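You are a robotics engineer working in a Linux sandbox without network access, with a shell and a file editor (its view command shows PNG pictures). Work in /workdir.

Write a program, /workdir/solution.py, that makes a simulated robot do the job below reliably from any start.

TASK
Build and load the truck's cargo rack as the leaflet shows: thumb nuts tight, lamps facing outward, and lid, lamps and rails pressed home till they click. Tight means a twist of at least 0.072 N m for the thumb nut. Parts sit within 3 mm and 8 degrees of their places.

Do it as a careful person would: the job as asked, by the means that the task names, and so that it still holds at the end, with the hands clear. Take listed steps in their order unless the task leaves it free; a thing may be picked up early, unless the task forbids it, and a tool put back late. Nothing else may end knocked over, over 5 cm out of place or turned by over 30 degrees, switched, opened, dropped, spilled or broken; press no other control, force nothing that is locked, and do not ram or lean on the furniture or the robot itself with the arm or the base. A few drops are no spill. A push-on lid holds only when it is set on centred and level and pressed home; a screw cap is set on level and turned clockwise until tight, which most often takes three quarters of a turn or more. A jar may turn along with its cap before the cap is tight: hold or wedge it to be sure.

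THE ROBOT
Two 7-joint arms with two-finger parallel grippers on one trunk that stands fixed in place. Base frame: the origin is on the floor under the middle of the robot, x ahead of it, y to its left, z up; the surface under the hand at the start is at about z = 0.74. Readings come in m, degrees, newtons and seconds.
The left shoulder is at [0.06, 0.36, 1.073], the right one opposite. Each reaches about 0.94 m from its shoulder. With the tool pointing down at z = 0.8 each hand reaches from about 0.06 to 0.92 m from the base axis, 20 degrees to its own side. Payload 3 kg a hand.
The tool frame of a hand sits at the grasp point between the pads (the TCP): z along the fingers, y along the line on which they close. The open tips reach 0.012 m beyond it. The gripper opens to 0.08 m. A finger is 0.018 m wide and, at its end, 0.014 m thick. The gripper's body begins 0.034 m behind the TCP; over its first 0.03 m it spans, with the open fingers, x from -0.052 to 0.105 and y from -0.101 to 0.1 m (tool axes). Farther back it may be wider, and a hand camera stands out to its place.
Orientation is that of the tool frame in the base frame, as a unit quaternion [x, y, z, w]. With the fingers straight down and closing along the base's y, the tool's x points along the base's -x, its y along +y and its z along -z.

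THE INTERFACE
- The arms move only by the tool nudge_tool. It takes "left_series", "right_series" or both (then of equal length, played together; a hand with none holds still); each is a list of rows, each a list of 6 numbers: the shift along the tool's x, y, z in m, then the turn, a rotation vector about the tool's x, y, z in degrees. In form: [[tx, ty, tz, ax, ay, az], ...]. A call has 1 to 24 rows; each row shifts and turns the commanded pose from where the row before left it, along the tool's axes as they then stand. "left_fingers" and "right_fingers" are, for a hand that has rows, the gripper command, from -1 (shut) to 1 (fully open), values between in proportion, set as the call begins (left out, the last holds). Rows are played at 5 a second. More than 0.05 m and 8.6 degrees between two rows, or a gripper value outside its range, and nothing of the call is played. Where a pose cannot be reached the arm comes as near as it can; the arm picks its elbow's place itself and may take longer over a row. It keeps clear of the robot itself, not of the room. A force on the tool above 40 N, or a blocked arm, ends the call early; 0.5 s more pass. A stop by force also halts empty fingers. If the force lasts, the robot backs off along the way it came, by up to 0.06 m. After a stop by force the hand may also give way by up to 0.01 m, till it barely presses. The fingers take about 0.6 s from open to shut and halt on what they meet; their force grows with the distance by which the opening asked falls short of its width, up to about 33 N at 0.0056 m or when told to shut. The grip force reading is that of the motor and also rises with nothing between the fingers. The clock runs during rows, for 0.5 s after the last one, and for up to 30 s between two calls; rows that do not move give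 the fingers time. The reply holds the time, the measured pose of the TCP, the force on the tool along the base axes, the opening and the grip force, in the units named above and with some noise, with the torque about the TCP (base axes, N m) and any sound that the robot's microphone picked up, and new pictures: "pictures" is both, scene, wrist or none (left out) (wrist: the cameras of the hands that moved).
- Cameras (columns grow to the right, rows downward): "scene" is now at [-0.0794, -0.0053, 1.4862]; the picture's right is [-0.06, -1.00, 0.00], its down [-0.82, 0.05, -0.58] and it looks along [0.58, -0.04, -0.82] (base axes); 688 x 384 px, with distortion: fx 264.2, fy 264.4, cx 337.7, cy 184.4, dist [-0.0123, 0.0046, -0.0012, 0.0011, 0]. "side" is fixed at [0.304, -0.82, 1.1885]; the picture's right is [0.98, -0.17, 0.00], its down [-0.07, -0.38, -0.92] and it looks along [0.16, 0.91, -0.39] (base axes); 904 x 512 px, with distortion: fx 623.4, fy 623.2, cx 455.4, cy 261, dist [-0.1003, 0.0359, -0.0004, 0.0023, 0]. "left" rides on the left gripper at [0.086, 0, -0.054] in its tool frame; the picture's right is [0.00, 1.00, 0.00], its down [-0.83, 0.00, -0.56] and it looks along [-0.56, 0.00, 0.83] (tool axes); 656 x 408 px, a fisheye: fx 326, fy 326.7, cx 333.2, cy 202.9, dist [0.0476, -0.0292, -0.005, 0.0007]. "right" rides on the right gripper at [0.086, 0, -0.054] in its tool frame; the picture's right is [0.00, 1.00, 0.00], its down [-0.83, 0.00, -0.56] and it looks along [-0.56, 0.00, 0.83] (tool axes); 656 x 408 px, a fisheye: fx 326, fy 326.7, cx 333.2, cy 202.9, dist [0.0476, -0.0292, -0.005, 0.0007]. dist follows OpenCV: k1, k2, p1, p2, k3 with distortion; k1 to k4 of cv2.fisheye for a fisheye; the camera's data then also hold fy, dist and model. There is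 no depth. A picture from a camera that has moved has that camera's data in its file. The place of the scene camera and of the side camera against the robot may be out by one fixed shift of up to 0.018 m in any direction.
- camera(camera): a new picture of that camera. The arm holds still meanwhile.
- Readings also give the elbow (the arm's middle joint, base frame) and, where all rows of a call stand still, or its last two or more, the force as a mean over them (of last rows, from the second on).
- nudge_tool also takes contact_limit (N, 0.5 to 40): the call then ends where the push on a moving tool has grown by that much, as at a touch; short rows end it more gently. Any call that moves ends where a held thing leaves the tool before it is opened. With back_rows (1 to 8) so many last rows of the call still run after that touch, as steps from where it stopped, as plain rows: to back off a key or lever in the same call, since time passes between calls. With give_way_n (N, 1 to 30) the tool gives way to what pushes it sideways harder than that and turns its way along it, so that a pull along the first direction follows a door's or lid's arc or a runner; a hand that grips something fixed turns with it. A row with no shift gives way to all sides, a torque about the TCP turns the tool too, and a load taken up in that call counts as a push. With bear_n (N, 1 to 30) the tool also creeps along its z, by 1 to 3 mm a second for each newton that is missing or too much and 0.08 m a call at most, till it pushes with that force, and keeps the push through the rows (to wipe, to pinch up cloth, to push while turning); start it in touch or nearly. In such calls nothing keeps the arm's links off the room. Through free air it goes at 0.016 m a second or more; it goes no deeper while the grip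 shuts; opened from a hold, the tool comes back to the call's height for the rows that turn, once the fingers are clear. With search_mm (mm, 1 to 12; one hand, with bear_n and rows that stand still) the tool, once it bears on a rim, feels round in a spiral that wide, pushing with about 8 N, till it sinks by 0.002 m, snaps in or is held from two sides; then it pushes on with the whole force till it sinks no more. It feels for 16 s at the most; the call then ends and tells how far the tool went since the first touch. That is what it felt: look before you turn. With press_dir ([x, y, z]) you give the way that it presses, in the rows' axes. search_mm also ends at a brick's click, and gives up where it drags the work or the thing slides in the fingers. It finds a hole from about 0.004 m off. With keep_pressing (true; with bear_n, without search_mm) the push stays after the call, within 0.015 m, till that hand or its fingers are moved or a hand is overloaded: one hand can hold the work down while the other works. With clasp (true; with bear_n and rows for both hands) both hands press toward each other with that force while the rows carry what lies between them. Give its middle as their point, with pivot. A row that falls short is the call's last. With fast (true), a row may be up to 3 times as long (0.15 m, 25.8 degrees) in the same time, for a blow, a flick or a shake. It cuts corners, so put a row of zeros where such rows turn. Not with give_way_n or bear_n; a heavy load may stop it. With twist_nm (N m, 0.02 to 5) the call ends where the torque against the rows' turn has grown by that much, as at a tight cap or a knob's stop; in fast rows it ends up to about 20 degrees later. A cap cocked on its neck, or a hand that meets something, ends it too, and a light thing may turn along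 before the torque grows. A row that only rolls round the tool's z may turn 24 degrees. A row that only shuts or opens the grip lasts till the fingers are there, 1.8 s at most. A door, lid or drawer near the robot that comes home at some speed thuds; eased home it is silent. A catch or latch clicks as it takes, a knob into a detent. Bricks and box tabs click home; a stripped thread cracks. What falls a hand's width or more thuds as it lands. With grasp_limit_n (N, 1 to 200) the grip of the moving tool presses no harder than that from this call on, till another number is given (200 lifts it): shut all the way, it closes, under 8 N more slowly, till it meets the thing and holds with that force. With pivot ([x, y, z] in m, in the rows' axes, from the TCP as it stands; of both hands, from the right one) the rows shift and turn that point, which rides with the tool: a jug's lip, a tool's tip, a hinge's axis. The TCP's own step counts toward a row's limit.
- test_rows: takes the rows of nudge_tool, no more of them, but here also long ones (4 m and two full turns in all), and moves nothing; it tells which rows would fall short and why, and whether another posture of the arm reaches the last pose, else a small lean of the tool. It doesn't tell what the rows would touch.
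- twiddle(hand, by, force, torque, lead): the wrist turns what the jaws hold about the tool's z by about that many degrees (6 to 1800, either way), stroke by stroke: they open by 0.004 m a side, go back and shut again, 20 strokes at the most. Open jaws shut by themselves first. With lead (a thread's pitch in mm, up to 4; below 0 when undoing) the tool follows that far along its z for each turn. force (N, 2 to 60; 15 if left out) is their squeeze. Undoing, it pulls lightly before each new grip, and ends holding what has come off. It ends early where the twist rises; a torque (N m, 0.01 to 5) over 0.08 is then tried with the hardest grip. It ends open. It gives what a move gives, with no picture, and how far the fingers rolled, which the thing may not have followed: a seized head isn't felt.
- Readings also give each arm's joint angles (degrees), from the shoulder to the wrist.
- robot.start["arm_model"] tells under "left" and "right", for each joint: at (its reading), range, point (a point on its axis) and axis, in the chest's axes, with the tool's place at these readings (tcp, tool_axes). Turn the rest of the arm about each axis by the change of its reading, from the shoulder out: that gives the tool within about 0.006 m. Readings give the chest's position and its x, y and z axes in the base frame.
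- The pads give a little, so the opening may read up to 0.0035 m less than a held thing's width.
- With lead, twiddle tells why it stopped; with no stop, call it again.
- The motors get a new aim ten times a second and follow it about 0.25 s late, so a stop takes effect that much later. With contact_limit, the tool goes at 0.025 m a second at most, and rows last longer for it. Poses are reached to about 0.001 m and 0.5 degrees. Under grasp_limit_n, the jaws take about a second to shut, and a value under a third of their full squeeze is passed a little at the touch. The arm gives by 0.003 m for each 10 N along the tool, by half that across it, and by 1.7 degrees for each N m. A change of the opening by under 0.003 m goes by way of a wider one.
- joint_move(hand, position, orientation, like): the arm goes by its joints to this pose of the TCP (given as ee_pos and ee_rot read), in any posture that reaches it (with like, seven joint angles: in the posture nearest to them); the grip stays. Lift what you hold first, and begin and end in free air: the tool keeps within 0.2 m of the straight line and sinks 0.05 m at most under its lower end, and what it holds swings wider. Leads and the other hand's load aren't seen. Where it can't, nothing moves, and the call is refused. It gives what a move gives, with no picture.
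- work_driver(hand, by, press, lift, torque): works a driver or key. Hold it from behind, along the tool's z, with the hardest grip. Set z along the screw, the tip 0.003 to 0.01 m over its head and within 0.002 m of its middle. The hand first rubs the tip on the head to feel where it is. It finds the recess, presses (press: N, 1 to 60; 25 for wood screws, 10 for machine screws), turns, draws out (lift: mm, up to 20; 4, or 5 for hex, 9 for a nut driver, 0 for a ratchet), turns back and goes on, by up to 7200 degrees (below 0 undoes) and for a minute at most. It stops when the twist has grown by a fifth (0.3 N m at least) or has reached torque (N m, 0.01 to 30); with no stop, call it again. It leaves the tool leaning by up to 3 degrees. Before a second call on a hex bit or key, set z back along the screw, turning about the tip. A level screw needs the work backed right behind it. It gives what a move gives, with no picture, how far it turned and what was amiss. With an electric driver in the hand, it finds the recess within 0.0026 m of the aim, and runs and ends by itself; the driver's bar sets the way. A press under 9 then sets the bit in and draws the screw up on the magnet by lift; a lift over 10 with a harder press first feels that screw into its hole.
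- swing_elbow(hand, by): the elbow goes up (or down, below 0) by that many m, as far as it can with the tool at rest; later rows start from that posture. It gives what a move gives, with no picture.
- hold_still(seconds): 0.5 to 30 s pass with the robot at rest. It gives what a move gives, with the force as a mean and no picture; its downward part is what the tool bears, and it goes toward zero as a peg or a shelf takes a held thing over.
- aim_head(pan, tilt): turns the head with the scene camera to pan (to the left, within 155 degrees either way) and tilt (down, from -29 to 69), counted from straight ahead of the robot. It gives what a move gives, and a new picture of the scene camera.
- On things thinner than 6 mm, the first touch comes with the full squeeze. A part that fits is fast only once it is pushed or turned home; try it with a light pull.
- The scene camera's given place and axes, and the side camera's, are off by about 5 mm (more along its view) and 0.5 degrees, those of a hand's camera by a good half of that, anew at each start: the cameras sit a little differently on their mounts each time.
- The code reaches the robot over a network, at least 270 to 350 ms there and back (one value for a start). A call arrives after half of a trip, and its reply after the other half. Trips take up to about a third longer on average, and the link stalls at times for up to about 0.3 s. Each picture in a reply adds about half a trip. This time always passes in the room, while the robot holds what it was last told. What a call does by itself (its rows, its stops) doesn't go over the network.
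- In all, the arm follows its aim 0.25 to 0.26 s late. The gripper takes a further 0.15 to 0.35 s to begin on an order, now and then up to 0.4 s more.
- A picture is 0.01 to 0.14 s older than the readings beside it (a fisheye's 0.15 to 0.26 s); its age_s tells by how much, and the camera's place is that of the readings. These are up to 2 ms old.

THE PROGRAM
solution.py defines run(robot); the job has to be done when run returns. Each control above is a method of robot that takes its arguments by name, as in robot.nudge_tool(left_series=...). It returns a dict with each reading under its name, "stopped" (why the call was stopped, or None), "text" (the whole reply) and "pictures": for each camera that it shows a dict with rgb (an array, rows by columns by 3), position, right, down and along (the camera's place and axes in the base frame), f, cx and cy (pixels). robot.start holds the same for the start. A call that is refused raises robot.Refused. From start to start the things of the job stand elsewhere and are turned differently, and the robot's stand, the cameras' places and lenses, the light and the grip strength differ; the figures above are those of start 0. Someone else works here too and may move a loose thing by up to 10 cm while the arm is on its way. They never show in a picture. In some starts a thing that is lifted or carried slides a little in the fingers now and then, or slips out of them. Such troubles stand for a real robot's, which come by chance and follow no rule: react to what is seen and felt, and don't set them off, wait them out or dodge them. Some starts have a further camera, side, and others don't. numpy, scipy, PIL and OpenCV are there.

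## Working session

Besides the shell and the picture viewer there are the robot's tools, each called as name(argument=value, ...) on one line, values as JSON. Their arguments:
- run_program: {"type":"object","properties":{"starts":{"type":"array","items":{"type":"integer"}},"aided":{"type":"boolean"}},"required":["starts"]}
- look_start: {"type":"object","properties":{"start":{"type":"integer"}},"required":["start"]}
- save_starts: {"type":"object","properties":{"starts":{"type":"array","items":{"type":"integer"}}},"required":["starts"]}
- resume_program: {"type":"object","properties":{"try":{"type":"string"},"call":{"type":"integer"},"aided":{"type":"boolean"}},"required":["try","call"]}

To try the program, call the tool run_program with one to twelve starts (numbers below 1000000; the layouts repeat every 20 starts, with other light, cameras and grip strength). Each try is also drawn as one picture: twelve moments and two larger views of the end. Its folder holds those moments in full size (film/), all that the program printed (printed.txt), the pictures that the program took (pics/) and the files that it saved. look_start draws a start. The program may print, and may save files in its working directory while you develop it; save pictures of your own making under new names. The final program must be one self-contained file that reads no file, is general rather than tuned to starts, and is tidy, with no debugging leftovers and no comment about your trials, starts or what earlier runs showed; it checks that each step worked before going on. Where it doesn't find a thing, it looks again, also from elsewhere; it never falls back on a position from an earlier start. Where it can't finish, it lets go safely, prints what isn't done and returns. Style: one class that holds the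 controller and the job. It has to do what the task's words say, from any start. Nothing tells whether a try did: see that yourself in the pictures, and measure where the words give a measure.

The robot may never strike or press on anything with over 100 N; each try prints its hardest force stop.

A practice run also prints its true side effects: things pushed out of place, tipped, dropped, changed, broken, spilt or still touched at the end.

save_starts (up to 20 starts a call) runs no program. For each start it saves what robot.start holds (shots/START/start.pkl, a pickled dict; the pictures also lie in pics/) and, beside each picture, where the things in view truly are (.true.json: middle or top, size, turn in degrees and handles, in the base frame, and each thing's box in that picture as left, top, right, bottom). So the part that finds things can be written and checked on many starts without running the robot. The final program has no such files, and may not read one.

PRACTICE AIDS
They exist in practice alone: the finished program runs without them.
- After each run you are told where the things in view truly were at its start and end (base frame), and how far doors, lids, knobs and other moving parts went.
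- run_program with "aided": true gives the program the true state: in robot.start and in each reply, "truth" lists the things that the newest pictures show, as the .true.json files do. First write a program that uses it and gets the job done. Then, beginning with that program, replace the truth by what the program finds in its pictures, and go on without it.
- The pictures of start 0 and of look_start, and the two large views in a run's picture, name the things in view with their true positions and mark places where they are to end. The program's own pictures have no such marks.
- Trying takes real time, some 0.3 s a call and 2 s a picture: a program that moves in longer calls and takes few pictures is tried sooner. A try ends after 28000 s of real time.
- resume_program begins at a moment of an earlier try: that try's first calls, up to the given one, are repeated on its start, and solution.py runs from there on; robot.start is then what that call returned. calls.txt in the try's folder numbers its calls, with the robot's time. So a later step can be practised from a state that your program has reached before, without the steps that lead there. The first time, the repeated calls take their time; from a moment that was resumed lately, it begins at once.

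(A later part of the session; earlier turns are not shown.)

View /workdir/v/a.png

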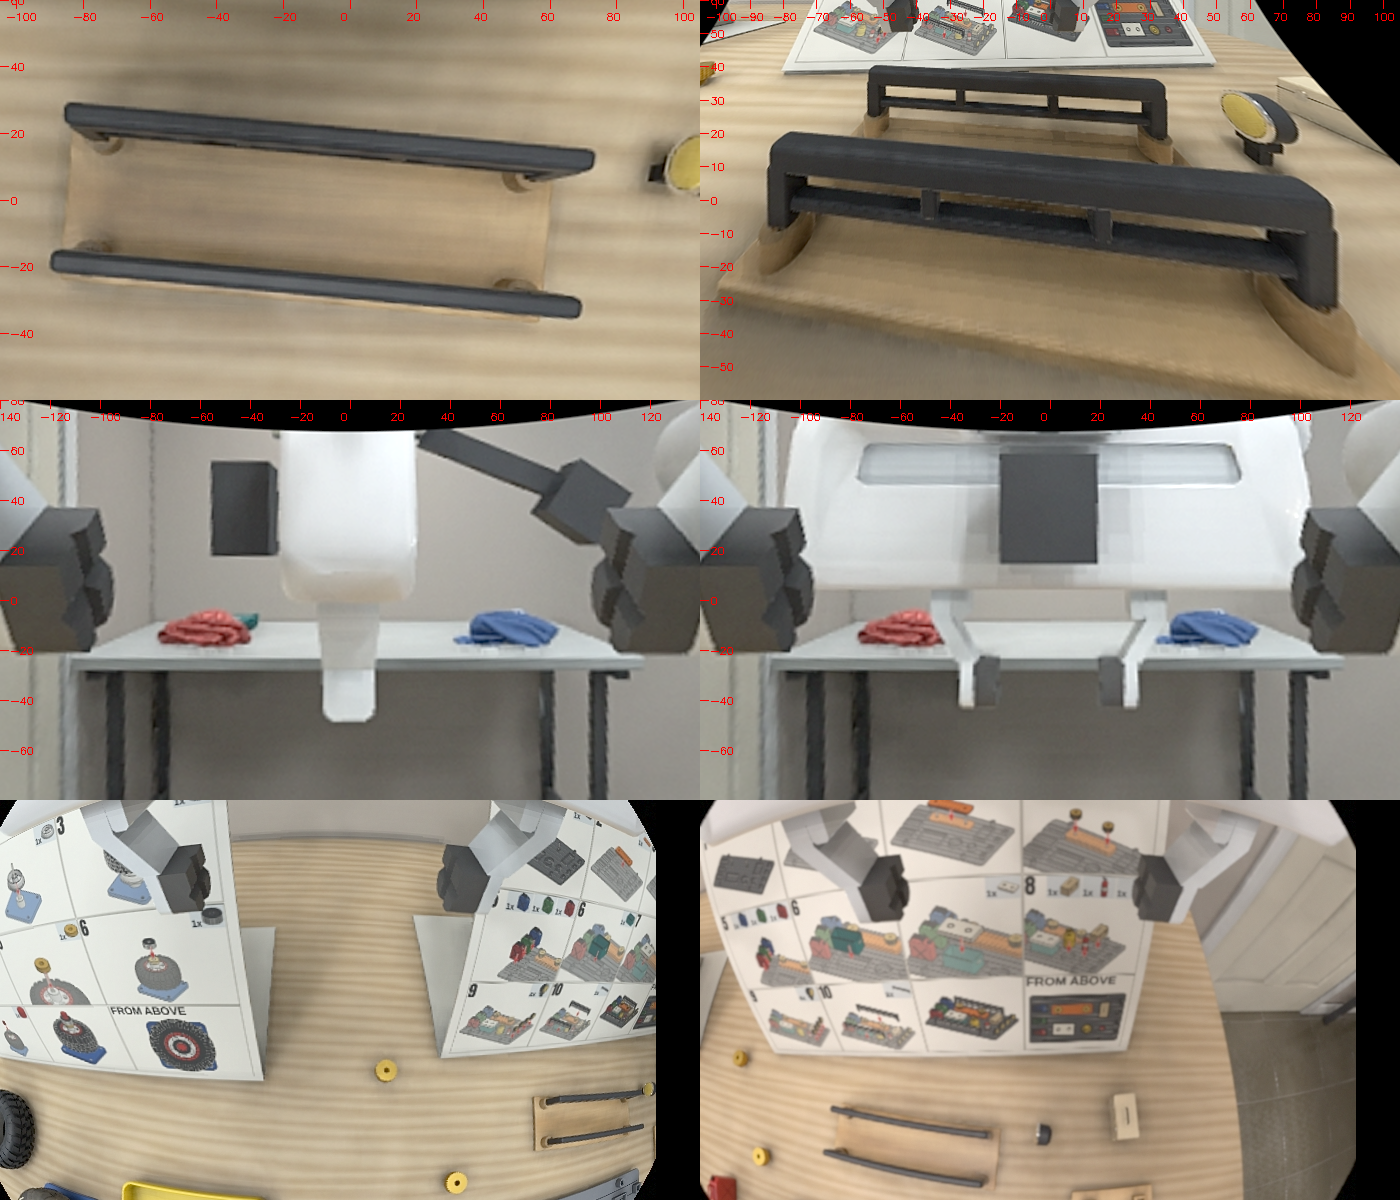

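```bash
cd /workdir; ls dev runs v | head -120; wc -l dev/*.py
```

```text
dev:
P4.pkl
ba.py
base.py
deckfit.pkl
e1.py
e2.py
e3.py
e4.py
fdeck.py
fparts.py
geo.py
shape.py
v0.py

runs:
002_start1
003_start0
004_start0
005_start0
006_start0
006_start1
006_start2
006_start3

v:
a.png
all0.png
all1.png
b.png
leaf.png
   50 dev/ba.py
   58 dev/base.py
   23 dev/e1.py
   48 dev/e2.py
   44 dev/e3.py
   36 dev/e4.py
   26 dev/fdeck.py
   57 dev/fparts.py
   56 dev/geo.py
   80 dev/shape.py
  127 dev/v0.py
  605 total
```

```bash
cd /workdir/dev; cat base.py; cat e4.py
```

```text
import numpy as np, cv2, pickle, time
from scipy.spatial.transform import Rotation as Rot

def down(yaw=0.0, pitch=0.0):
    R0 = np.array([[-1,0,0],[0,1,0],[0,0,-1.0]])
    return Rot.from_euler('z',yaw,degrees=True).as_matrix() @ R0 @ Rot.from_euler('y',pitch,degrees=True).as_matrix()
CAM = np.array([0.086,0,-0.054])
class B:
    def __init__(s, robot):
        s.r=robot; s.last=robot.start; s.n=0
    def pose(s,h):
        return np.array(s.last[h+'_ee_pos']), Rot.from_quat(s.last[h+'_ee_rot']).as_matrix()
    def rows(s,p0,R0,p,R,step=0.045,ang=8.0):
        rv=Rot.from_matrix(R0.T@R).as_rotvec(degrees=True)
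        n=max(1,int(np.ceil(max(np.linalg.norm(p-p0)/step,np.linalg.norm(rv)/ang))))
        out=[];Rc=R0
        for i in range(n):
            out.append(list(Rc.T@(p-p0)/n)+list(rv/n))
            Rc=Rc@Rot.from_rotvec(rv/n,degrees=True).as_matrix()
        return [[float(x) for x in r] for r in out]
    def nudge(s,h,rows,fingers=None,**kw):
        for i in range(0,len(rows),24):
            a={h+'_series':rows[i:i+24]}
            if fingers is not None: a[h+'_fingers']=fingers
            s.last=s.r.nudge_tool(**a,**kw)
            if s.last['stopped']: print('STOP',s.last['stopped']); break
        return s.last
    def go(s,h,p,R,fingers=None,step=0.045,**kw):
        p0,R0=s.pose(h)
        return s.nudge(h,s.rows(p0,R0,np.array(p,float),R,step),fingers,**kw)
    def snap(s,c,name=None):
        o=s.r.camera(camera=c)
        pickle.dump(o,open('%s.pkl'%(name or 'snap%03d'%s.n),'wb')); s.n+=1
        return o
def fk(m,q):
    T=np.eye(4); A=[];P=[]
    for a,p,d in zip(m['axis'],m['point'],np.radians(np.array(q)-m['at'])):
        a=np.array(a)/np.linalg.norm(a); p=np.array(p)
        A.append(T[:3,:3]@a); P.append(T[:3,:3]@p+T[:3,3])
        S=np.eye(4); S[:3,:3]=Rot.from_rotvec(a*d).as_matrix(); S[:3,3]=p-S[:3,:3]@p; T=T@S
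    E=np.eye(4); E[:3,:3]=np.array(m['tool_axes']).T; E[:3,3]=m['tcp']; T=T@E
    A=np.array(A);P=np.array(P)
    return T,np.vstack([np.cross(A,T[:3,3]-P).T,A.T])
def ik(m,h,p,yaw,pitch):
    s=1 if h=='left' else -1
    p=np.array(p)-[0,0,1.073]; R=down(yaw,pitch)
    az=-s*np.degrees(np.arctan2(p[1]-s*0.36,p[0]-0.06))
    q=np.array([az,15,0,120,0,45,az+s*yaw])
    for i in range(40):
        T,J=fk(m,q); e=np.r_[p-T[:3,3],Rot.from_matrix(R@T[:3,:3].T).as_rotvec()]
        J=np.vstack([J,np.eye(7)[2]*0.02]); e=np.r_[e,-0.02*np.radians(q[2])]
        q=q+np.clip(np.degrees(np.linalg.solve(J.T@J+1e-4*np.eye(7),J.T@e)),-15,15)
    return q,np.linalg.norm(e[:6])
def jump(b,h,p,yaw,pitch=0):
    q,e=ik(b.r.start['arm_model'][h],h,p,yaw,pitch)
    t=b.last['time']
    b.last=b.r.joint_move(hand=h,position=[float(x) for x in p],orientation=[float(x) for x in Rot.from_matrix(down(yaw,pitch)).as_quat()],like=[float(x) for x in q])
    print('jump',h,np.round(p,3),yaw,pitch,np.round(q),round(e,4),b.last[h+'_ee_pos'],b.last[h+'_joint angles'],round(b.last['time']-t,1))
def run(robot):
    b=B(robot); log=[]
    tr={}
    for t in robot.start['truth']: tr.setdefault(t['name'],[]).append(t)
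    aim={}
    Z=[[0]*6]
    def move(goals,pic=True,tag=''):
        R={h:b.rows(*aim[h],np.array(g[0],float),g[1]) for h,g in goals.items()}
        n=max(len(r) for r in R.values())
        R={h:r+Z*(n-len(r)+(2 if pic else 0)) for h,r in R.items()}
        n=len(next(iter(R.values())))
        for i in range(0,n,24):
            b.last=robot.nudge_tool(**{h+'_series':r[i:i+24] for h,r in R.items()},pictures='wrist' if pic and i+24>=n else 'none')
            if b.last['stopped']: print('STOP',b.last['stopped'])
        for h,g in goals.items(): aim[h]=(np.array(g[0],float),g[1])
        if pic:
            o=dict(b.last); o['aim']={h:aim[h] for h in goals}; log.append((tag,o))
            print(tag,[(np.round((o[h+'_ee_pos']-aim[h][0])*1000,1),o[h+'_joint angles']) for h in goals])
    def jmp(h,p,yaw,pitch):
        jump(b,h,p,yaw,pitch); aim[h]=(np.array(p,float),down(yaw,pitch))
    for h in('left','right'): aim[h]=b.pose(h)
    move({'left':([0.45,0.36,1.03],down()),'right':([0.45,-0.36,1.03],down())},False)
    jmp('left',[0.40,0.36,1.0],0,15); jmp('right',[0.40,-0.36,1.0],0,15)
    for x,y,pt in [(0.36,0.115,15),(0.52,0.115,15),(0.68,0.115,10),(0.68,-0.115,10),(0.52,-0.115,15),(0.36,-0.115,15)]:
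        move({'left':([x,y+0.215,1.0],down(0,pt)),'right':([x,y-0.215,1.0],down(0,pt))},tag='survey')
    c=np.array(tr['cargo rack deck'][0]['centre']); c[2]=0.752
    park={'left':[0.36,0.5,1.0],'right':[0.36,-0.5,1.0]}
    move({h:(park[h],down()) for h in park},False)
    for h,s in(('left',1),('right',-1)):
        for k,(yaw,pitch,d) in enumerate([(0,15,0.2),(45,0,0.18),(-45,0,0.18),(-110,0,0.18)]):
            R=down(s*yaw,pitch); al=R@np.array([-np.sin(np.radians(27)),0,np.cos(np.radians(27))])
            p=c-d*al-R@CAM
            if k==0: jmp(h,p+[0,0,0.04],s*yaw,pitch)
            move({h:(p,R)},tag='deck')
        move({h:(park[h],down())},False)
    pickle.dump((log,robot.start['truth']),open('log.pkl','wb'))
```

```bash
cd /workdir/dev; cat v0.py; cat shape.py
```

```text
import numpy as np, cv2
from types import SimpleNamespace as Bag
from scipy.spatial.transform import Rotation

MM = 0.001

def frame(at=(0, 0, 0), yaw=0.0, pitch=0.0, roll=0.0):
    T = np.eye(4)
    T[:3, :3] = Rotation.from_euler('ZYX', [yaw, pitch, roll], degrees=True).as_matrix()
    T[:3, 3] = at
    return T

def apply(T, points):
    return np.asarray(points) @ T[:3, :3].T + T[:3, 3]

def twist(six):
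    T = np.eye(4)
    T[:3, :3] = Rotation.from_rotvec(six[3:]).as_matrix()
    T[:3, 3] = six[:3]
    return T

def untwist(T):
    return np.r_[T[:3, 3], Rotation.from_matrix(T[:3, :3]).as_rotvec()]

inv = np.linalg.inv

def unit(v):
    return v / (np.linalg.norm(v, axis=-1, keepdims=True) + 1e-12)

def rect(w, d, z, r=0.0):
    corners = np.array([[1, 1], [-1, 1], [-1, -1], [1, -1]]) * [w / 2 - r, d / 2 - r]
    arc = np.radians(np.linspace(0, 90, 5)) if r else np.zeros(1)
    return np.array([[x + r * np.cos(a + k * np.pi / 2), y + r * np.sin(a + k * np.pi / 2), z]
                     for k, (x, y) in enumerate(corners) for a in arc])

def disc(d, z, n=20):
    a = np.arange(n) * 2 * np.pi / n
    r = d / (1 + np.cos(np.pi / n))
    return np.c_[r * np.cos(a), r * np.sin(a), np.full(n, z)]

def loft(paint, rings, at=(0, 0, 0), **turn):
    V = apply(frame(at, **turn), np.array(rings, float)) * MM
    W = np.roll(V, -1, 1)
    side = unit(np.cross(W[:-1] - V[:-1] + W[1:] - V[1:], V[1:] - V[:-1] + W[1:] - W[:-1]))
    ends = unit(np.cross(V[[0, -1]], W[[0, -1]]).sum(1)) * [[-1], [1]]
    n = V.shape[1]
    faces = np.concatenate([np.tile(ends[0], (1, n, 1)), side, np.tile(ends[1], (1, n, 1))])
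    edges = np.concatenate([np.stack([V, W, faces[:-1], faces[1:]], 2).reshape(-1, 4, 3),
                            np.stack([V[:-1], V[1:], np.roll(side, 1, 1), side], 2).reshape(-1, 4, 3)])
    low, high = (np.tile(V[k].mean(0), (n, 1)) for k in (0, -1))
    tris = np.concatenate([np.stack([V[:-1], W[:-1], W[1:]], 2).reshape(-1, 3, 3),
                           np.stack([V[:-1], W[1:], V[1:]], 2).reshape(-1, 3, 3),
                           np.stack([low, W[0], V[0]], 1), np.stack([high, V[-1], W[-1]], 1)])
    return Bag(edges=edges, tris=tris, paint=np.full(len(tris), list(PAINTS).index(paint)))

def join(*solids):
    m = Bag(**{k: np.concatenate([getattr(s, k) for s in solids]) for k in ('edges', 'tris', 'paint')})
    m.normals = unit(np.cross(m.tris[:, 1] - m.tris[:, 0], m.tris[:, 2] - m.tris[:, 0]))
    m.up = m.normals[:, 2]
    m.crease = (m.edges[:, 2] * m.edges[:, 3]).sum(1) < 0.75
    return m

def pixels(lens, c):
    r = np.hypot(c[..., 0], c[..., 1]) + 1e-12
    t = np.arctan2(r, c[..., 2])
    k = lens.dist
    s = t * (1 + t * t * (k[0] + t * t * (k[1] + t * t * (k[2] + t * t * k[3])))) / r
    return c[..., :2] * s[..., None] * lens.f + lens.c

def cast(model, eye, rays):
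    """First face that each unit ray from the eye meets (-1 for none), and how far off."""
    front = np.flatnonzero(((eye - model.tris[:, 0]) * model.normals).sum(1) > 1e-6)
    face, depth = np.full(len(rays), -1), np.full(len(rays), np.inf)
    if not len(front) or not len(rays):
        return face, depth
    tris = model.tris[front] - eye
    corners = unit(tris)
    middle = unit(corners.sum(1))
    spread = (corners * middle[:, None]).sum(2).min(1) - 1e-6
    t, r = np.nonzero(middle.astype(np.float32) @ rays.T.astype(np.float32) > spread[:, None].astype(np.float32))
    w = np.einsum('nij,ni->nj', inv(tris)[t], rays[r])
    inside = w.min(1) > -1e-9
    t, r, far = t[inside], r[inside], 1 / w[inside].sum(1)
    order = np.argsort(-far)
    face[r[order]], depth[r[order]] = front[t[order]], far[order]
    return face, depth

def hidden(model, eye, points, slack=0.0008):
    return cast(model, eye, unit(points - eye))[1] < np.linalg.norm(points - eye, axis=1) - slack

def looks(model, face, behind):
    shade = 0.72 + 0.28 * model.up[face]
    return np.where(face[:, None] < 0, behind, COLOURS[model.paint[face]] * shade[:, None])

def outline(model, eye, step):
    a, b, n1, n2 = model.edges.transpose(1, 0, 2)
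    f1, f2 = (((eye - a) * n).sum(1) > 0 for n in (n1, n2))
    use = np.flatnonzero((f1 != f2) | (f1 & model.crease))
    length = np.linalg.norm(b - a, axis=1)
    run = np.cumsum(length[use])
    s = np.arange(step / 2, run[-1], step)
    k = np.searchsorted(run, s)
    e = use[k]
    t = (run[k] - s) / length[e]
    return e, t

def sample(image, uv):
    uv = uv.astype(np.float32)
    return cv2.remap(image, uv[..., 0], uv[..., 1], cv2.INTER_LINEAR, borderMode=cv2.BORDER_REPLICATE)

def find_edges(image, uv, normal, change, reach):
    s = np.arange(-reach - 1.5, reach + 1.51, 0.5)
    line = (sample(image, uv[:, None] + s[None, :, None] * normal[:, None]) * unit(change)[:, None]).sum(2)
    slope = line[:, 2:] - line[:, :-2]
    s = s[2:-2]
    left, mid, right = slope[:, :-2], slope[:, 1:-1], slope[:, 2:]
    merit = np.where((mid >= left) & (mid > right), mid, 0) * np.exp(-(s / reach) ** 2)
    k = merit.argmax(1)
    i = np.arange(len(k))
    l, m, r = left[i, k], mid[i, k], right[i, k]
    shift = s[k] + np.clip(0.25 * (l - r) / (l - 2 * m + r - 1e-9), -0.25, 0.25)
    return shift, np.where(merit[i, k] > 0, m, 0)
PAINTS=dict(wood=(1,1,1),grey=(.55,.68,.95),black=(.3,.36,.48),steel=(1.1,1.3,1.6),orange=(1.3,.95,.6),brass=(1.1,1.0,.42),red=(1,.3,.38),green=(.3,.7,.5),blue=(.3,.55,1.3),
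 teal=(.2,.75,1.05),white=(1.3,1.55,1.95),yellow=(1.2,1.25,.35),tan=(1.08,1.17,1.25),finger=(1,1.2,1.55),pine=(1.1,1.05,.95))
try: exec(open('/workdir/dev/paints.py').read())
except FileNotFoundError: pass
COLOURS=np.array(list(PAINTS.values()),float)
"""offline: fit shape parameters, body pose, mount and per-view offsets"""
from v0 import *
import pickle
np.set_printoptions(precision=2,suppress=True,linewidth=200)
def mkview(p):
    M=np.array([p['right'],p['down'],p['along']]); U,_,V=np.linalg.svd(M)
    T=np.eye(4); T[:3,:3]=(U@V).T; T[:3,3]=p['position']
    f=p['rgb'].astype(np.float32)+4; sm=f[10:275:3,60:600:3].reshape(-1,3); L=np.log(sm)
    a,b=L[:,0]-L[:,1],L[:,1]-L[:,2]; w=(a>0.05)&(a<0.35)&(b>0.1)&(b<0.5)
    wood=np.median(sm[w],0)
    im=cv2.GaussianBlur(f/wood,(0,0),0.7)
    m=np.ones(im.shape[:2],np.uint8); yy,xx=np.mgrid[:408,:656]
    m[np.hypot(xx-333,yy-203)>335]=0; m[:4]=0; m[:,:4]=0; m[:,-4:]=0; m[385:]=0
    m[(yy>275)&(abs(xx-333)>98)&(abs(xx-333)<260)]=0; m[(yy>345)&(abs(xx-333)>98)]=0
    return Bag(T=T,im=im,rgb=p['rgb'],f=np.array([p['f'],p['fy']]),c=np.array([p['cx'],p['cy']]),dist=p['dist'],ok=m)
def pts(model,e,t): 
    a,b=model.edges[e,0],model.edges[e,1]; return b+(a-b)*t[:,None], unit(a-b)
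def measure(v,C,model,T,reach,step,others=()):
    G=inv(C)@T; eye=inv(G)[:3,3]
    e,t=outline(model,eye,step)
    X,d=pts(model,e,t); c=apply(G,X); uv=pixels(v,c)
    ok=(uv[:,0]>0)&(uv[:,0]<655)&(uv[:,1]>0)&(uv[:,1]<407)&(c[:,2]>0.01)
    ok[ok]=v.ok[uv[ok,1].astype(int),uv[ok,0].astype(int)]>0
    side=np.cross(unit(X-eye),d); ok&=np.linalg.norm(side,axis=1)>0.25; side=unit(side)
    ok[ok]=~hidden(model,eye,X[ok])
    for m2,T2 in others:
        ok[ok]=~hidden(m2,apply(inv(T2),C[:3,3]),apply(inv(T2)@T,X[ok]))
    e,t,c,uv,X,d,side=[a[ok] for a in(e,t,c,uv,X,d,side)]
    if len(e)<3: return None
    r=unit(X-eye)
    f0,f1=[cast(model,eye,unit(r+k*side*0.8/326))[0] for k in(-1,1)]
    change=looks(model,f1,1.0)-looks(model,f0,1.0)
    ok=np.linalg.norm(change,axis=1)>0.1
    e,t,c,uv,X,d,side,change,out=[a[ok] for a in(e,t,c,uv,X,d,side,change,(f0<0)|(f1<0))]
    if len(e)<3: return None
    tan=pixels(v,c+1e-4*d@G[:3,:3].T)-uv
    n=unit(tan[:,::-1]*[1,-1]); n*=np.sign(((pixels(v,c+1e-4*side@G[:3,:3].T)-uv)*n).sum(1))[:,None]
    sh,st=find_edges(v.im,uv,n,change,reach)
    g=np.stack([((pixels(v,c+1e-5*k)-uv)*n).sum(1)/1e-5 for k in np.eye(3)],1)
    return Bag(e=e,t=t,c=c,X=X,uv=uv,n=n,sh=sh,st=st,g=g,gb=g@G[:3,:3],out=out)
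def fit(views,build,par,free,T,mount=None,fitmount=False,perview=0,reaches=(4,3,2,2,1.5,1.5),step=0.002,dof=(1,1,0,0,0,1),others=(),offs=None,prior=1.0):
    par=dict(par); par0=dict(par); mount=np.eye(4) if mount is None else mount
    offs=[np.eye(4) for v in views] if offs is None else list(offs)
    nf=len(free); N=nf+12+6*len(views)
    for reach in reaches:
        model=build(Bag(**par)); dm=[build(Bag(**{**par,k:par[k]+0.01})) for k in free]
        H=np.zeros((N,N)); b=np.zeros(N); ms=[]
        for i,v in enumerate(views):
            m=measure(v,v.T@mount@offs[i],model,T,reach,step,others); ms.append(m)
            if m is None: continue
            J=np.zeros((len(m.e),N))
            for k,d in enumerate(dm): J[:,k]=((pts(d,m.e,m.t)[0]-m.X)*m.gb).sum(1)/0.01
            J[:,nf:nf+6]=np.c_[m.gb,np.cross(m.X,m.gb)]
            J[:,nf+6:nf+12]=J[:,nf+12+6*i:nf+18+6*i]=-np.c_[m.g,np.cross(m.c,m.g)]
            w=np.minimum(m.st/0.08,1)**2/(1+(m.sh/(0.35*reach))**2)
            H+=J.T@(J*w[:,None]); b+=J.T@(w*m.sh)
        pr=np.r_[np.full(nf,prior),[1e-3 if d else 1e16 for d in dof],np.full(6,1e2 if fitmount else 1e16),np.tile([perview or 1e16]*3+[(perview or 1e16)*0.1]*3,len(views))]
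        cur=np.r_[[par[k]-par0[k] for k in free],np.zeros(12),np.concatenate([untwist(o) for o in offs]) if perview else np.zeros(6*len(views))]
        x=np.linalg.solve(H+np.diag(pr),b-pr*cur)
        for k,n in enumerate(free): par[n]+=x[k]
        T=T@twist(x[nf:nf+6]); mount=mount@twist(x[nf+6:nf+12])
        offs=[o@twist(x[nf+12+6*i:nf+18+6*i]) for i,o in enumerate(offs)]
    a=np.concatenate([m.sh[m.st>0.06] for m in ms if m is not None])
    print('n',len(a),'median px',round(float(np.median(abs(a))),3),'pose',T[:3,3]*1000,round(np.degrees(np.arctan2(T[1,0],T[0,0])),2),'mount',untwist(mount)*1000)
    if free: print(', '.join('%s=%.2f'%(k,par[k]) for k in par))
    return Bag(par=par,T=T,mount=mount,offs=offs,model=build(Bag(**par)))
def overlay(v,C,model,T,half=None,size=400,centre=(0,0,0),step=0.001,g=0.75):
    from geo import gam
    G=inv(C)@T; e,t=outline(model,inv(G)[:3,3],step); X=pts(model,e,t)[0]; c=apply(G,X[~hidden(model,inv(G)[:3,3],X)])
    if half is None:
        k=size/656; im=cv2.resize(gam(v.rgb,g),None,fx=k,fy=k,interpolation=cv2.INTER_CUBIC); uv=(pixels(v,c)+.5)*k-.5
    else:
        o=apply(G,centre); a=unit(o); up=C[2,:3]; r=unit(np.cross(a,up)); d=np.cross(a,r)
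        s=(np.arange(size)-size/2+.5)*2*half/size
        m=pixels(v,o+s[None,:,None]*r+s[:,None,None]*d).astype(np.float32)
        im=gam(cv2.remap(v.rgb,m[...,0],m[...,1],cv2.INTER_CUBIC),g)
        q=c*(np.linalg.norm(o)/(c@a))[:,None]; uv=np.c_[q@r,q@d]*size/2/half+size/2-.5
    for u in uv:
        if np.all(abs(u)<5000): cv2.circle(im,(int(u[0]*16),int(u[1]*16)),10,(0,255,0),-1,cv2.LINE_AA,4)
    return im
```

```bash
cd /workdir/dev; cat fdeck.py; cat fparts.py; cat geo.py
```

```text
from shape import *
from geo import save,sheet,label
def pocket(w,d,h,wall,ch,top,at):
    return loft('grey',[rect(w,d,top),rect(w,d,top+h),rect(w-2*wall+2*ch,d-2*wall+2*ch,top+h),rect(w-2*wall,d-2*wall,top+h-ch*1.5),rect(w-2*wall,d-2*wall,top)],(*at,0))
def cup(w,h,wall,ch,top,at):
    return loft('grey',[disc(w,top),disc(w,top+h),disc(w-2*wall+2*ch,top+h),disc(w-2*wall,top+h-ch*1.5),disc(w-2*wall,top)],(*at,0))
def deck(p):
    S=[loft('grey',[rect(p.W,p.D,p.z0,p.r),rect(p.W,p.D,p.top-p.c,p.r),rect(p.W-2*p.c,p.D-2*p.c,p.top,p.r-p.c)])]
    S+=[pocket(p.cw,p.cd,p.chh,p.cwall,1,p.top,(p.cx,p.cy0+y*p.cy)) for y in(-1,0,1)]
    S+=[pocket(p.bw,p.bd,p.bh,p.bwall,1,p.top,(p.bx,p.by)),pocket(p.tw,p.td,p.th,p.twall,1,p.top,(p.tx,p.ty))]
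    S+=[cup(p.gw,p.gh,p.gwall,1,p.top,(p.gx,p.gy)),cup(p.fw,p.fh,p.fwall,1,p.top,(p.fx,p.fy))]
    S+=[pocket(p.lw,p.lw,p.lh,p.lwall,1,p.top,(p.lx,p.ly0+y*p.ly)) for y in(-3,-1,1,3)]
    S+=[cup(p.rw,p.rh,p.rwall,1,p.top,(x,p.ry0+y*p.ry)) for y in(-1,1) for x in(p.rx0,p.rx1)]
    S+=[loft('grey',[disc(p.pw,p.top),disc(p.pw,p.top+p.ph)],(x,p.sy,0)) for x in(p.sx0,p.sx1)]+[loft('steel',[disc(p.sw,p.top+p.ph),disc(p.sw,p.sh-1),disc(p.sw-1.5,p.sh)],(x,p.sy,0)) for x in(p.sx0,p.sx1)]
    return join(*S)
par=dict(W=244,D=156,z0=8,top=13,r=8,c=0.8,cw=41,cd=23,chh=10,cwall=2.5,cx=-97,cy=38,cy0=0,bw=60,bd=40,bh=7,bwall=2.5,bx=-32,by=-31,tw=28,td=50,th=6,twall=2.5,tx=71,ty=29,
 gw=32,gh=8,gwall=2.5,gx=31,gy=-31,fw=20,fh=12,fwall=2.5,fx=73,fy=-31,lw=12,lh=8,lwall=3,lx=111,ly=17,ly0=0,rw=12,rh=9,rwall=3,rx0=-82,rx1=70,ry=70,ry0=0,pw=11,ph=6,sw=5,sh=45,sx0=-50,sx1=22,sy=33)
if __name__=='__main__':
    log=pickle.load(open('../runs/004_start0/log.pkl','rb'))
    ids=list(range(15))+[16,30,31,32,34,35,38,42,44,45,47,48]
    V=[mkview(log[i][1]['pictures']['left']) for i in ids]
    r=fit(V,deck,par,[],frame((0.434,0.036,0.74),-91),twist(np.array([0.45,-1.24,-0.58,0.3,1.7,-1.6])/1000),True,0,(6,5,4,3),0.003)
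    r=fit(V,deck,par,[k for k in par if k not in('top',)],r.T,r.mount,True,1e6,(4,4,3,3,2,2,2,1.5,1.5,1.5),0.002,dof=(1,1,1,0,0,1))
    O=np.array([untwist(o) for o in r.offs])*1000; print(O.std(0))
    pickle.dump(r,open('deckfit.pkl','wb'))
    save('../v/a.png',sheet([overlay(V[k],V[k].T@r.mount@r.offs[k],r.model,r.T,half=0.035,size=480,centre=np.array(c)/1000,step=0.001) for k,c in ((1,(-97,20,15)),(3,(50,-30,15)),(7,(95,20,15)),(15,(-70,30,20)),(22,(50,-40,15)),(23,(100,-40,15)),(4,(-35,-30,15)),(16,(-80,60,15)))],4))
from shape import *
from geo import save,sheet,label
import sys
def block(paint,w,d,z0,z1,at=(0,0,0),r=0,**k): return loft(paint,[rect(w,d,z0,r),rect(w,d,z1,r)],at,**k)
def lathe(paint,prof,at=(0,0,0),**k): return loft(paint,[disc(d,z) for d,z in prof],at,**k)
def slab(paint,prof,t,at=(0,0,0)): return loft(paint,[[(x,z,y) for x,z in prof] for y in(-t/2,t/2)],at,roll=90)
def can(p):
    return join(slab('red',[(-p.L/2,0),(p.L/2,0),(p.L/2,p.h0),(p.L/2-p.cx,p.h),(-p.L/2,p.h)],p.W),
      *[slab('red',[(p.a0,p.h),(p.a1,p.h),(p.b1,p.H),(p.b0,p.H)],p.t,(0,y*p.y,0)) for y in(-1,0,1)],
      lathe('black',[(p.cd,0),(p.cd,p.ch)],(p.kx,0,p.kz),pitch=p.ka))
def nut(p): return join(lathe('brass',[(p.d0,0),(p.d0,p.h0),(p.d,p.h0),(p.d,p.h),(p.dh,p.h)]),lathe('black',[(p.dh,p.h-1),(p.dh,p.h+0.05)]))
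def lamp(p):
    return join(lathe('black',[(p.db,p.x0),(p.d,p.x1),(p.d,p.x2)],(0,0,p.z),pitch=90),lathe('steel',[(p.dz,p.x2),(p.dz,p.x3)],(0,0,p.z),pitch=90),
      lathe('yellow',[(p.dl,p.x3),(p.dl,p.x3+0.2)],(0,0,p.z),pitch=90),block('black',p.pw,p.pw,0,p.ph,(p.px,0,0)),block('black',p.cw,p.cd,p.ph,p.ch,(p.px,0,0)))
def lid(p): return join(loft('white',[rect(p.L,p.W,p.h0,p.r),rect(p.L,p.W,p.h-p.c,p.r),rect(p.L-2*p.c,p.W-2*p.c,p.h,p.r/2)]),block('white',p.l,p.w,0,p.h0))
def box(p): return join(loft('teal',[rect(p.L,p.W,0,p.r),rect(p.L,p.W,p.h,p.r),rect(p.L-2*p.t,p.W-2*p.t,p.h,p.r/2),rect(p.L-2*p.t,p.W-2*p.t,p.f,p.r/2)]))
def chest(p): return join(block('tan',p.W,p.L,0,p.h,r=p.r),block('black',p.t,p.l,p.H-p.t,p.H),*[block('black',p.t,p.t,p.h,p.H-p.t,(0,s*(p.l-p.t)/2,0)) for s in(-1,1)])
def bottle(p): return join(lathe('yellow',[(p.d-2*p.c,0),(p.d,p.c),(p.d,p.h0),(p.d1,p.h1),(p.dn,p.h2),(p.dn,p.h),(p.dn-3,p.h),(p.dn-3,p.h2)]))
def ext(p): return join(lathe('red',[(p.d,0),(p.d,p.w0)]),lathe('white',[(p.d,p.w0),(p.d,p.w1)]),lathe('red',[(p.d,p.w1),(p.d,p.h0),(p.d1,p.h1)]),lathe('steel',[(p.dn,p.h1),(p.dn,p.h2)]),block('black',p.l,p.w,-p.t/2,p.t/2,(p.x,0,p.z),pitch=p.a))
def ladder(p): return join(block('orange',p.L,p.W,0,p.h,r=p.r),*[lathe('black',[(p.d,p.h-1),(p.d,p.h+.05)],(s*p.x,0,0)) for s in(-1,1)])
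def rail(p):
    return join(*[s for y in(-p.y,p.y) for s in [loft('black',[rect(p.L,p.t,p.z1),rect(p.L,p.t,p.H-p.c),rect(p.L-2*p.c,p.t-2*p.c,p.H)],(0,y,0)),block('black',2*p.x,p.t2,p.z2,p.z3,(0,y,0)),
      *[block('black',p.pw,p.pd,p.z0,p.z1,(s*p.x,y,0)) for s in(-1,1)],*[block('black',p.uw,p.t2,p.z3,p.z1,(s*p.ux,y,0)) for s in(-1,1)],
      *[lathe('pine',[(p.sd,p.bh),(p.sd,p.z0)],(s*p.x,y,0)) for s in(-1,1)]]],block('pine',p.bl,p.bw,0,p.bh))
log4=pickle.load(open('../runs/004_start0/log.pkl','rb')); log5=pickle.load(open('../runs/005_start0/log.pkl','rb'))
mount=pickle.load(open('deckfit.pkl','rb')).mount
J=dict(
 can=(can,dict(L=34,W=17,h=41,h0=34,cx=9,a0=-14,a1=8,b0=-12,b1=5,H=47,t=2.4,y=5.5,cd=7,ch=4.5,kx=12.5,kz=37.5,ka=38),(0.497,0.267,0.74,2),[20,21,22,23,24,25,16,15],[],0.033,24),
 nut=(nut,dict(d0=14,h0=4,d=22,h=16,dh=5.5),(0.557,0.202,0.74,0),[26,27,28,29,25,23],[],0.018,8),
 lamp=(lamp,dict(db=12,d=21,x0=-6.5,x1=-3.5,x2=4.5,x3=6.5,z=23.5,dz=20.5,dl=17,pw=6,ph=8,cw=9,cd=9,ch=13,px=0),(0.281,-0.008,0.74,-33),[39,40,41,42,43,38,36,37,48],[],0.022,17),
 lamp2=(lamp,dict(db=12,d=21,x0=-6.5,x1=-3.5,x2=4.5,x3=6.5,z=23.5,dz=20.5,dl=17,pw=6,ph=8,cw=9,cd=9,ch=13,px=0),(0.4,-0.152,0.74,2),[7,8,3,44,48],[25,22,23,24],0.022,17),
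 lid=(lid,dict(L=56,W=36,h0=6,h=15,c=1,r=2,l=48,w=28),(0.303,-0.107,0.74,70),[44,45,46,47,48,42],[],0.04,8),
 box=(box,dict(L=54,W=34,h=30,r=3,t=2,f=2),(0.356,-0.293,0.74,180),[],[26,27,28,29,21,22,23],0.04,15),
 chest=(chest,dict(W=22,L=44,h=22,r=1.5,t=1.6,l=17,H=27),(0.627,-0.202,0.74,-88),[],[30,31,24],0.033,12),
 bottle=(bottle,dict(d=26,c=1,h0=33,d1=22,h1=37,dn=16,h2=39,h=47),(0.375,-0.207,0.74,0),[],[21,22,23,24,25,27,29],0.03,24),
 ext=(ext,dict(d=14,w0=13,w1=24,h0=35,d1=7,h1=40,dn=4.5,h2=45,l=10,w=3,t=1.5,x=0,z=46.5,a=0),(0.426,-0.194,0.74,55),[],[21,22,23,24,25,29],0.03,24),
 ladder=(ladder,dict(L=104,W=30,h=5,r=7,d=6,x=36),(0.403,0.243,0.75,-105),[15,16,17,18,19,14],[],0.06,3),
 rail=(rail,dict(y=20,L=158,t=7,z1=32,H=42,c=1.5,x=75,t2=4,z2=17,z3=21,pw=8,pd=7,z0=13,uw=4,ux=25,sd=12,bh=4,bl=170,bw=58),(0.622,0.003,0.74,-94),[30,31,32,33,1,2,6,7,11,12],[],0.1,25))
if __name__=='__main__':
  ims=[]
  for k in sys.argv[1:]:
    f,par,pose,a,b,half,zc=J[k]
    V=[mkview(log4[i][1]['pictures']['left']) for i in a]+[mkview(log5[i][1]['pictures']['left']) for i in b]
    print(k)
    r=fit(V,f,par,[],frame(pose[:3],pose[3]),mount,False,0,(12,8,6,4,3) if k=='rail' else (5,4,3),0.001)
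    r=fit(V,f,par,list(par),r.T,mount,False,1e8,(5,4,4,3,3,2,2,2,1.5,1.5),0.0007,prior=3)
    ims+=[overlay(V[i],V[i].T@mount@r.offs[i],r.model,r.T,half,320,(0,0,zc/1000),half/25) for i in (list(range(len(V)))*2)[:6]]
    acc={}
    for v,o in zip(V,r.offs):
        G=inv(v.T@mount@o)@r.T; eye=inv(G)[:3,3]
        X=r.model.tris.reshape(-1,3); X=np.random.uniform(X.min(0),X.max(0),(3000,3)); fc=cast(r.model,eye,unit(X-eye))[0]
        uv=pixels(v,apply(G,X)); ok=(fc>=0)&(uv>0).all(1)&(uv<[655,270]).all(1)
        if not ok.any(): continue
        col=sample(v.im,uv[ok][:,None])[:,0]/(0.72+0.28*r.model.up[fc[ok]])[:,None]
        for q in set(r.model.paint[fc[ok]]): acc.setdefault(list(PAINTS)[q],[]).append(col[r.model.paint[fc[ok]]==q])
    print({k:np.round(np.median(np.concatenate(v),0),2).tolist() for k,v in acc.items()})
  save('../v/a.png',sheet(ims,6))
import numpy as np, cv2, pickle, json
def ray(p,uv):
    uv=np.asarray(uv,float).reshape(-1,1,2)
    K=np.array([[p['f'],0,p['cx']],[0,p['fy'],p['cy']],[0,0,1]])
    d=np.array(p['dist'],float)
    n=(cv2.fisheye.undistortPoints(uv,K,d) if p['model']=='fisheye' else cv2.undistortPoints(uv,K,d)).reshape(-1,2)
    M=np.array([p['right'],p['down'],p['along']])
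    v=np.c_[n,np.ones(len(n))]@M
    return v/np.linalg.norm(v,axis=1,keepdims=True)
def hit(p,uv,z):
    v=ray(p,uv); o=np.array(p['position'])
    return o+v*((z-o[2])/v[:,2])[:,None]
def tri(ps,uvs):
    A=np.zeros((3,3));b=np.zeros(3)
    for p,uv in zip(ps,uvs):
        v=ray(p,uv)[0];M=np.eye(3)-np.outer(v,v);A+=M;b+=M@np.array(p['position'])
    return np.linalg.solve(A,b)
def proj(p,X):
    X=np.asarray(X,float); sh=X.shape[:-1]
    M=np.array([p['right'],p['down'],p['along']])
    c=(X.reshape(-1,3)-np.array(p['position']))@M.T
    d=p['dist']
    if p['model']=='fisheye':
        r=np.hypot(c[:,0],c[:,1])+1e-12; t=np.arctan2(r,c[:,2]); t2=t*t
        s=t*(1+t2*(d[0]+t2*(d[1]+t2*(d[2]+t2*d[3]))))/r
        x,y=c[:,0]*s,c[:,1]*s
    else:
        a,b=c[:,0]/c[:,2],c[:,1]/c[:,2]; r2=a*a+b*b
        s=1+r2*(d[0]+r2*(d[1]+r2*d[4]))
        x=a*s+2*d[2]*a*b+d[3]*(r2+2*a*a); y=b*s+d[2]*(r2+2*b*b)+2*d[3]*a*b
    return np.stack([p['f']*x+p['cx'],p['fy']*y+p['cy']],-1).reshape(*sh,2)
def plane(p,o,ex,ey,w,h,res):
    u,v=np.meshgrid((np.arange(w)-w/2+.5)*res,(np.arange(h)-h/2+.5)*res)
    X=np.array(o)+u[...,None]*np.array(ex)+v[...,None]*np.array(ey)
    m=proj(p,X).astype(np.float32)
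    return cv2.remap(p['rgb'],m[...,0],m[...,1],cv2.INTER_CUBIC)
def save(n,im): cv2.imwrite(n,im[...,::-1])
def gam(i,g=0.7,k=1.1): return np.clip(255*(i/255.)**g*k,0,255).astype(np.uint8)
def crop(p,X,half=0.03,size=300):
    # perspective re-projection centred on X, upright
    X=np.array(X,float); a=X-np.array(p['position']); a/=np.linalg.norm(a)
    r=np.cross(a,[0,0,1.0]) if abs(a[2])<0.98 else -np.array(p['right'])
    r=r-a*(r@a); r/=np.linalg.norm(r); d=np.cross(a,r)
    return plane(p,X,r,d,size,size,2*half/size)
def sheet(ims,n):
    ims=list(ims); ims+= [np.zeros_like(ims[0])]*(-len(ims)%n)
    return np.vstack([np.hstack(ims[i:i+n]) for i in range(0,len(ims),n)])
def label(im,t):
    im=im.copy(); cv2.putText(im,str(t),(3,14),0,0.5,(255,255,0),1); return im
def grid(im,res,step=0.01):
    im=im.copy(); h,w=im.shape[:2]
    for k in range(-40,41):
        x=int(round(w/2+k*step/res-.5)); y=int(round(h/2-k*step/res-.5))
        if 0<=x<w: cv2.line(im,(x,0),(x,8),(255,0,0),1); cv2.putText(im,str(int(round(k*step*1000))),(x-10,20),0,0.35,(255,0,0),1)
        if 0<=y<h: cv2.line(im,(0,y),(8,y),(255,0,0),1); cv2.putText(im,str(int(round(k*step*1000))),(10,y+4),0,0.35,(255,0,0),1)
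    return im
```

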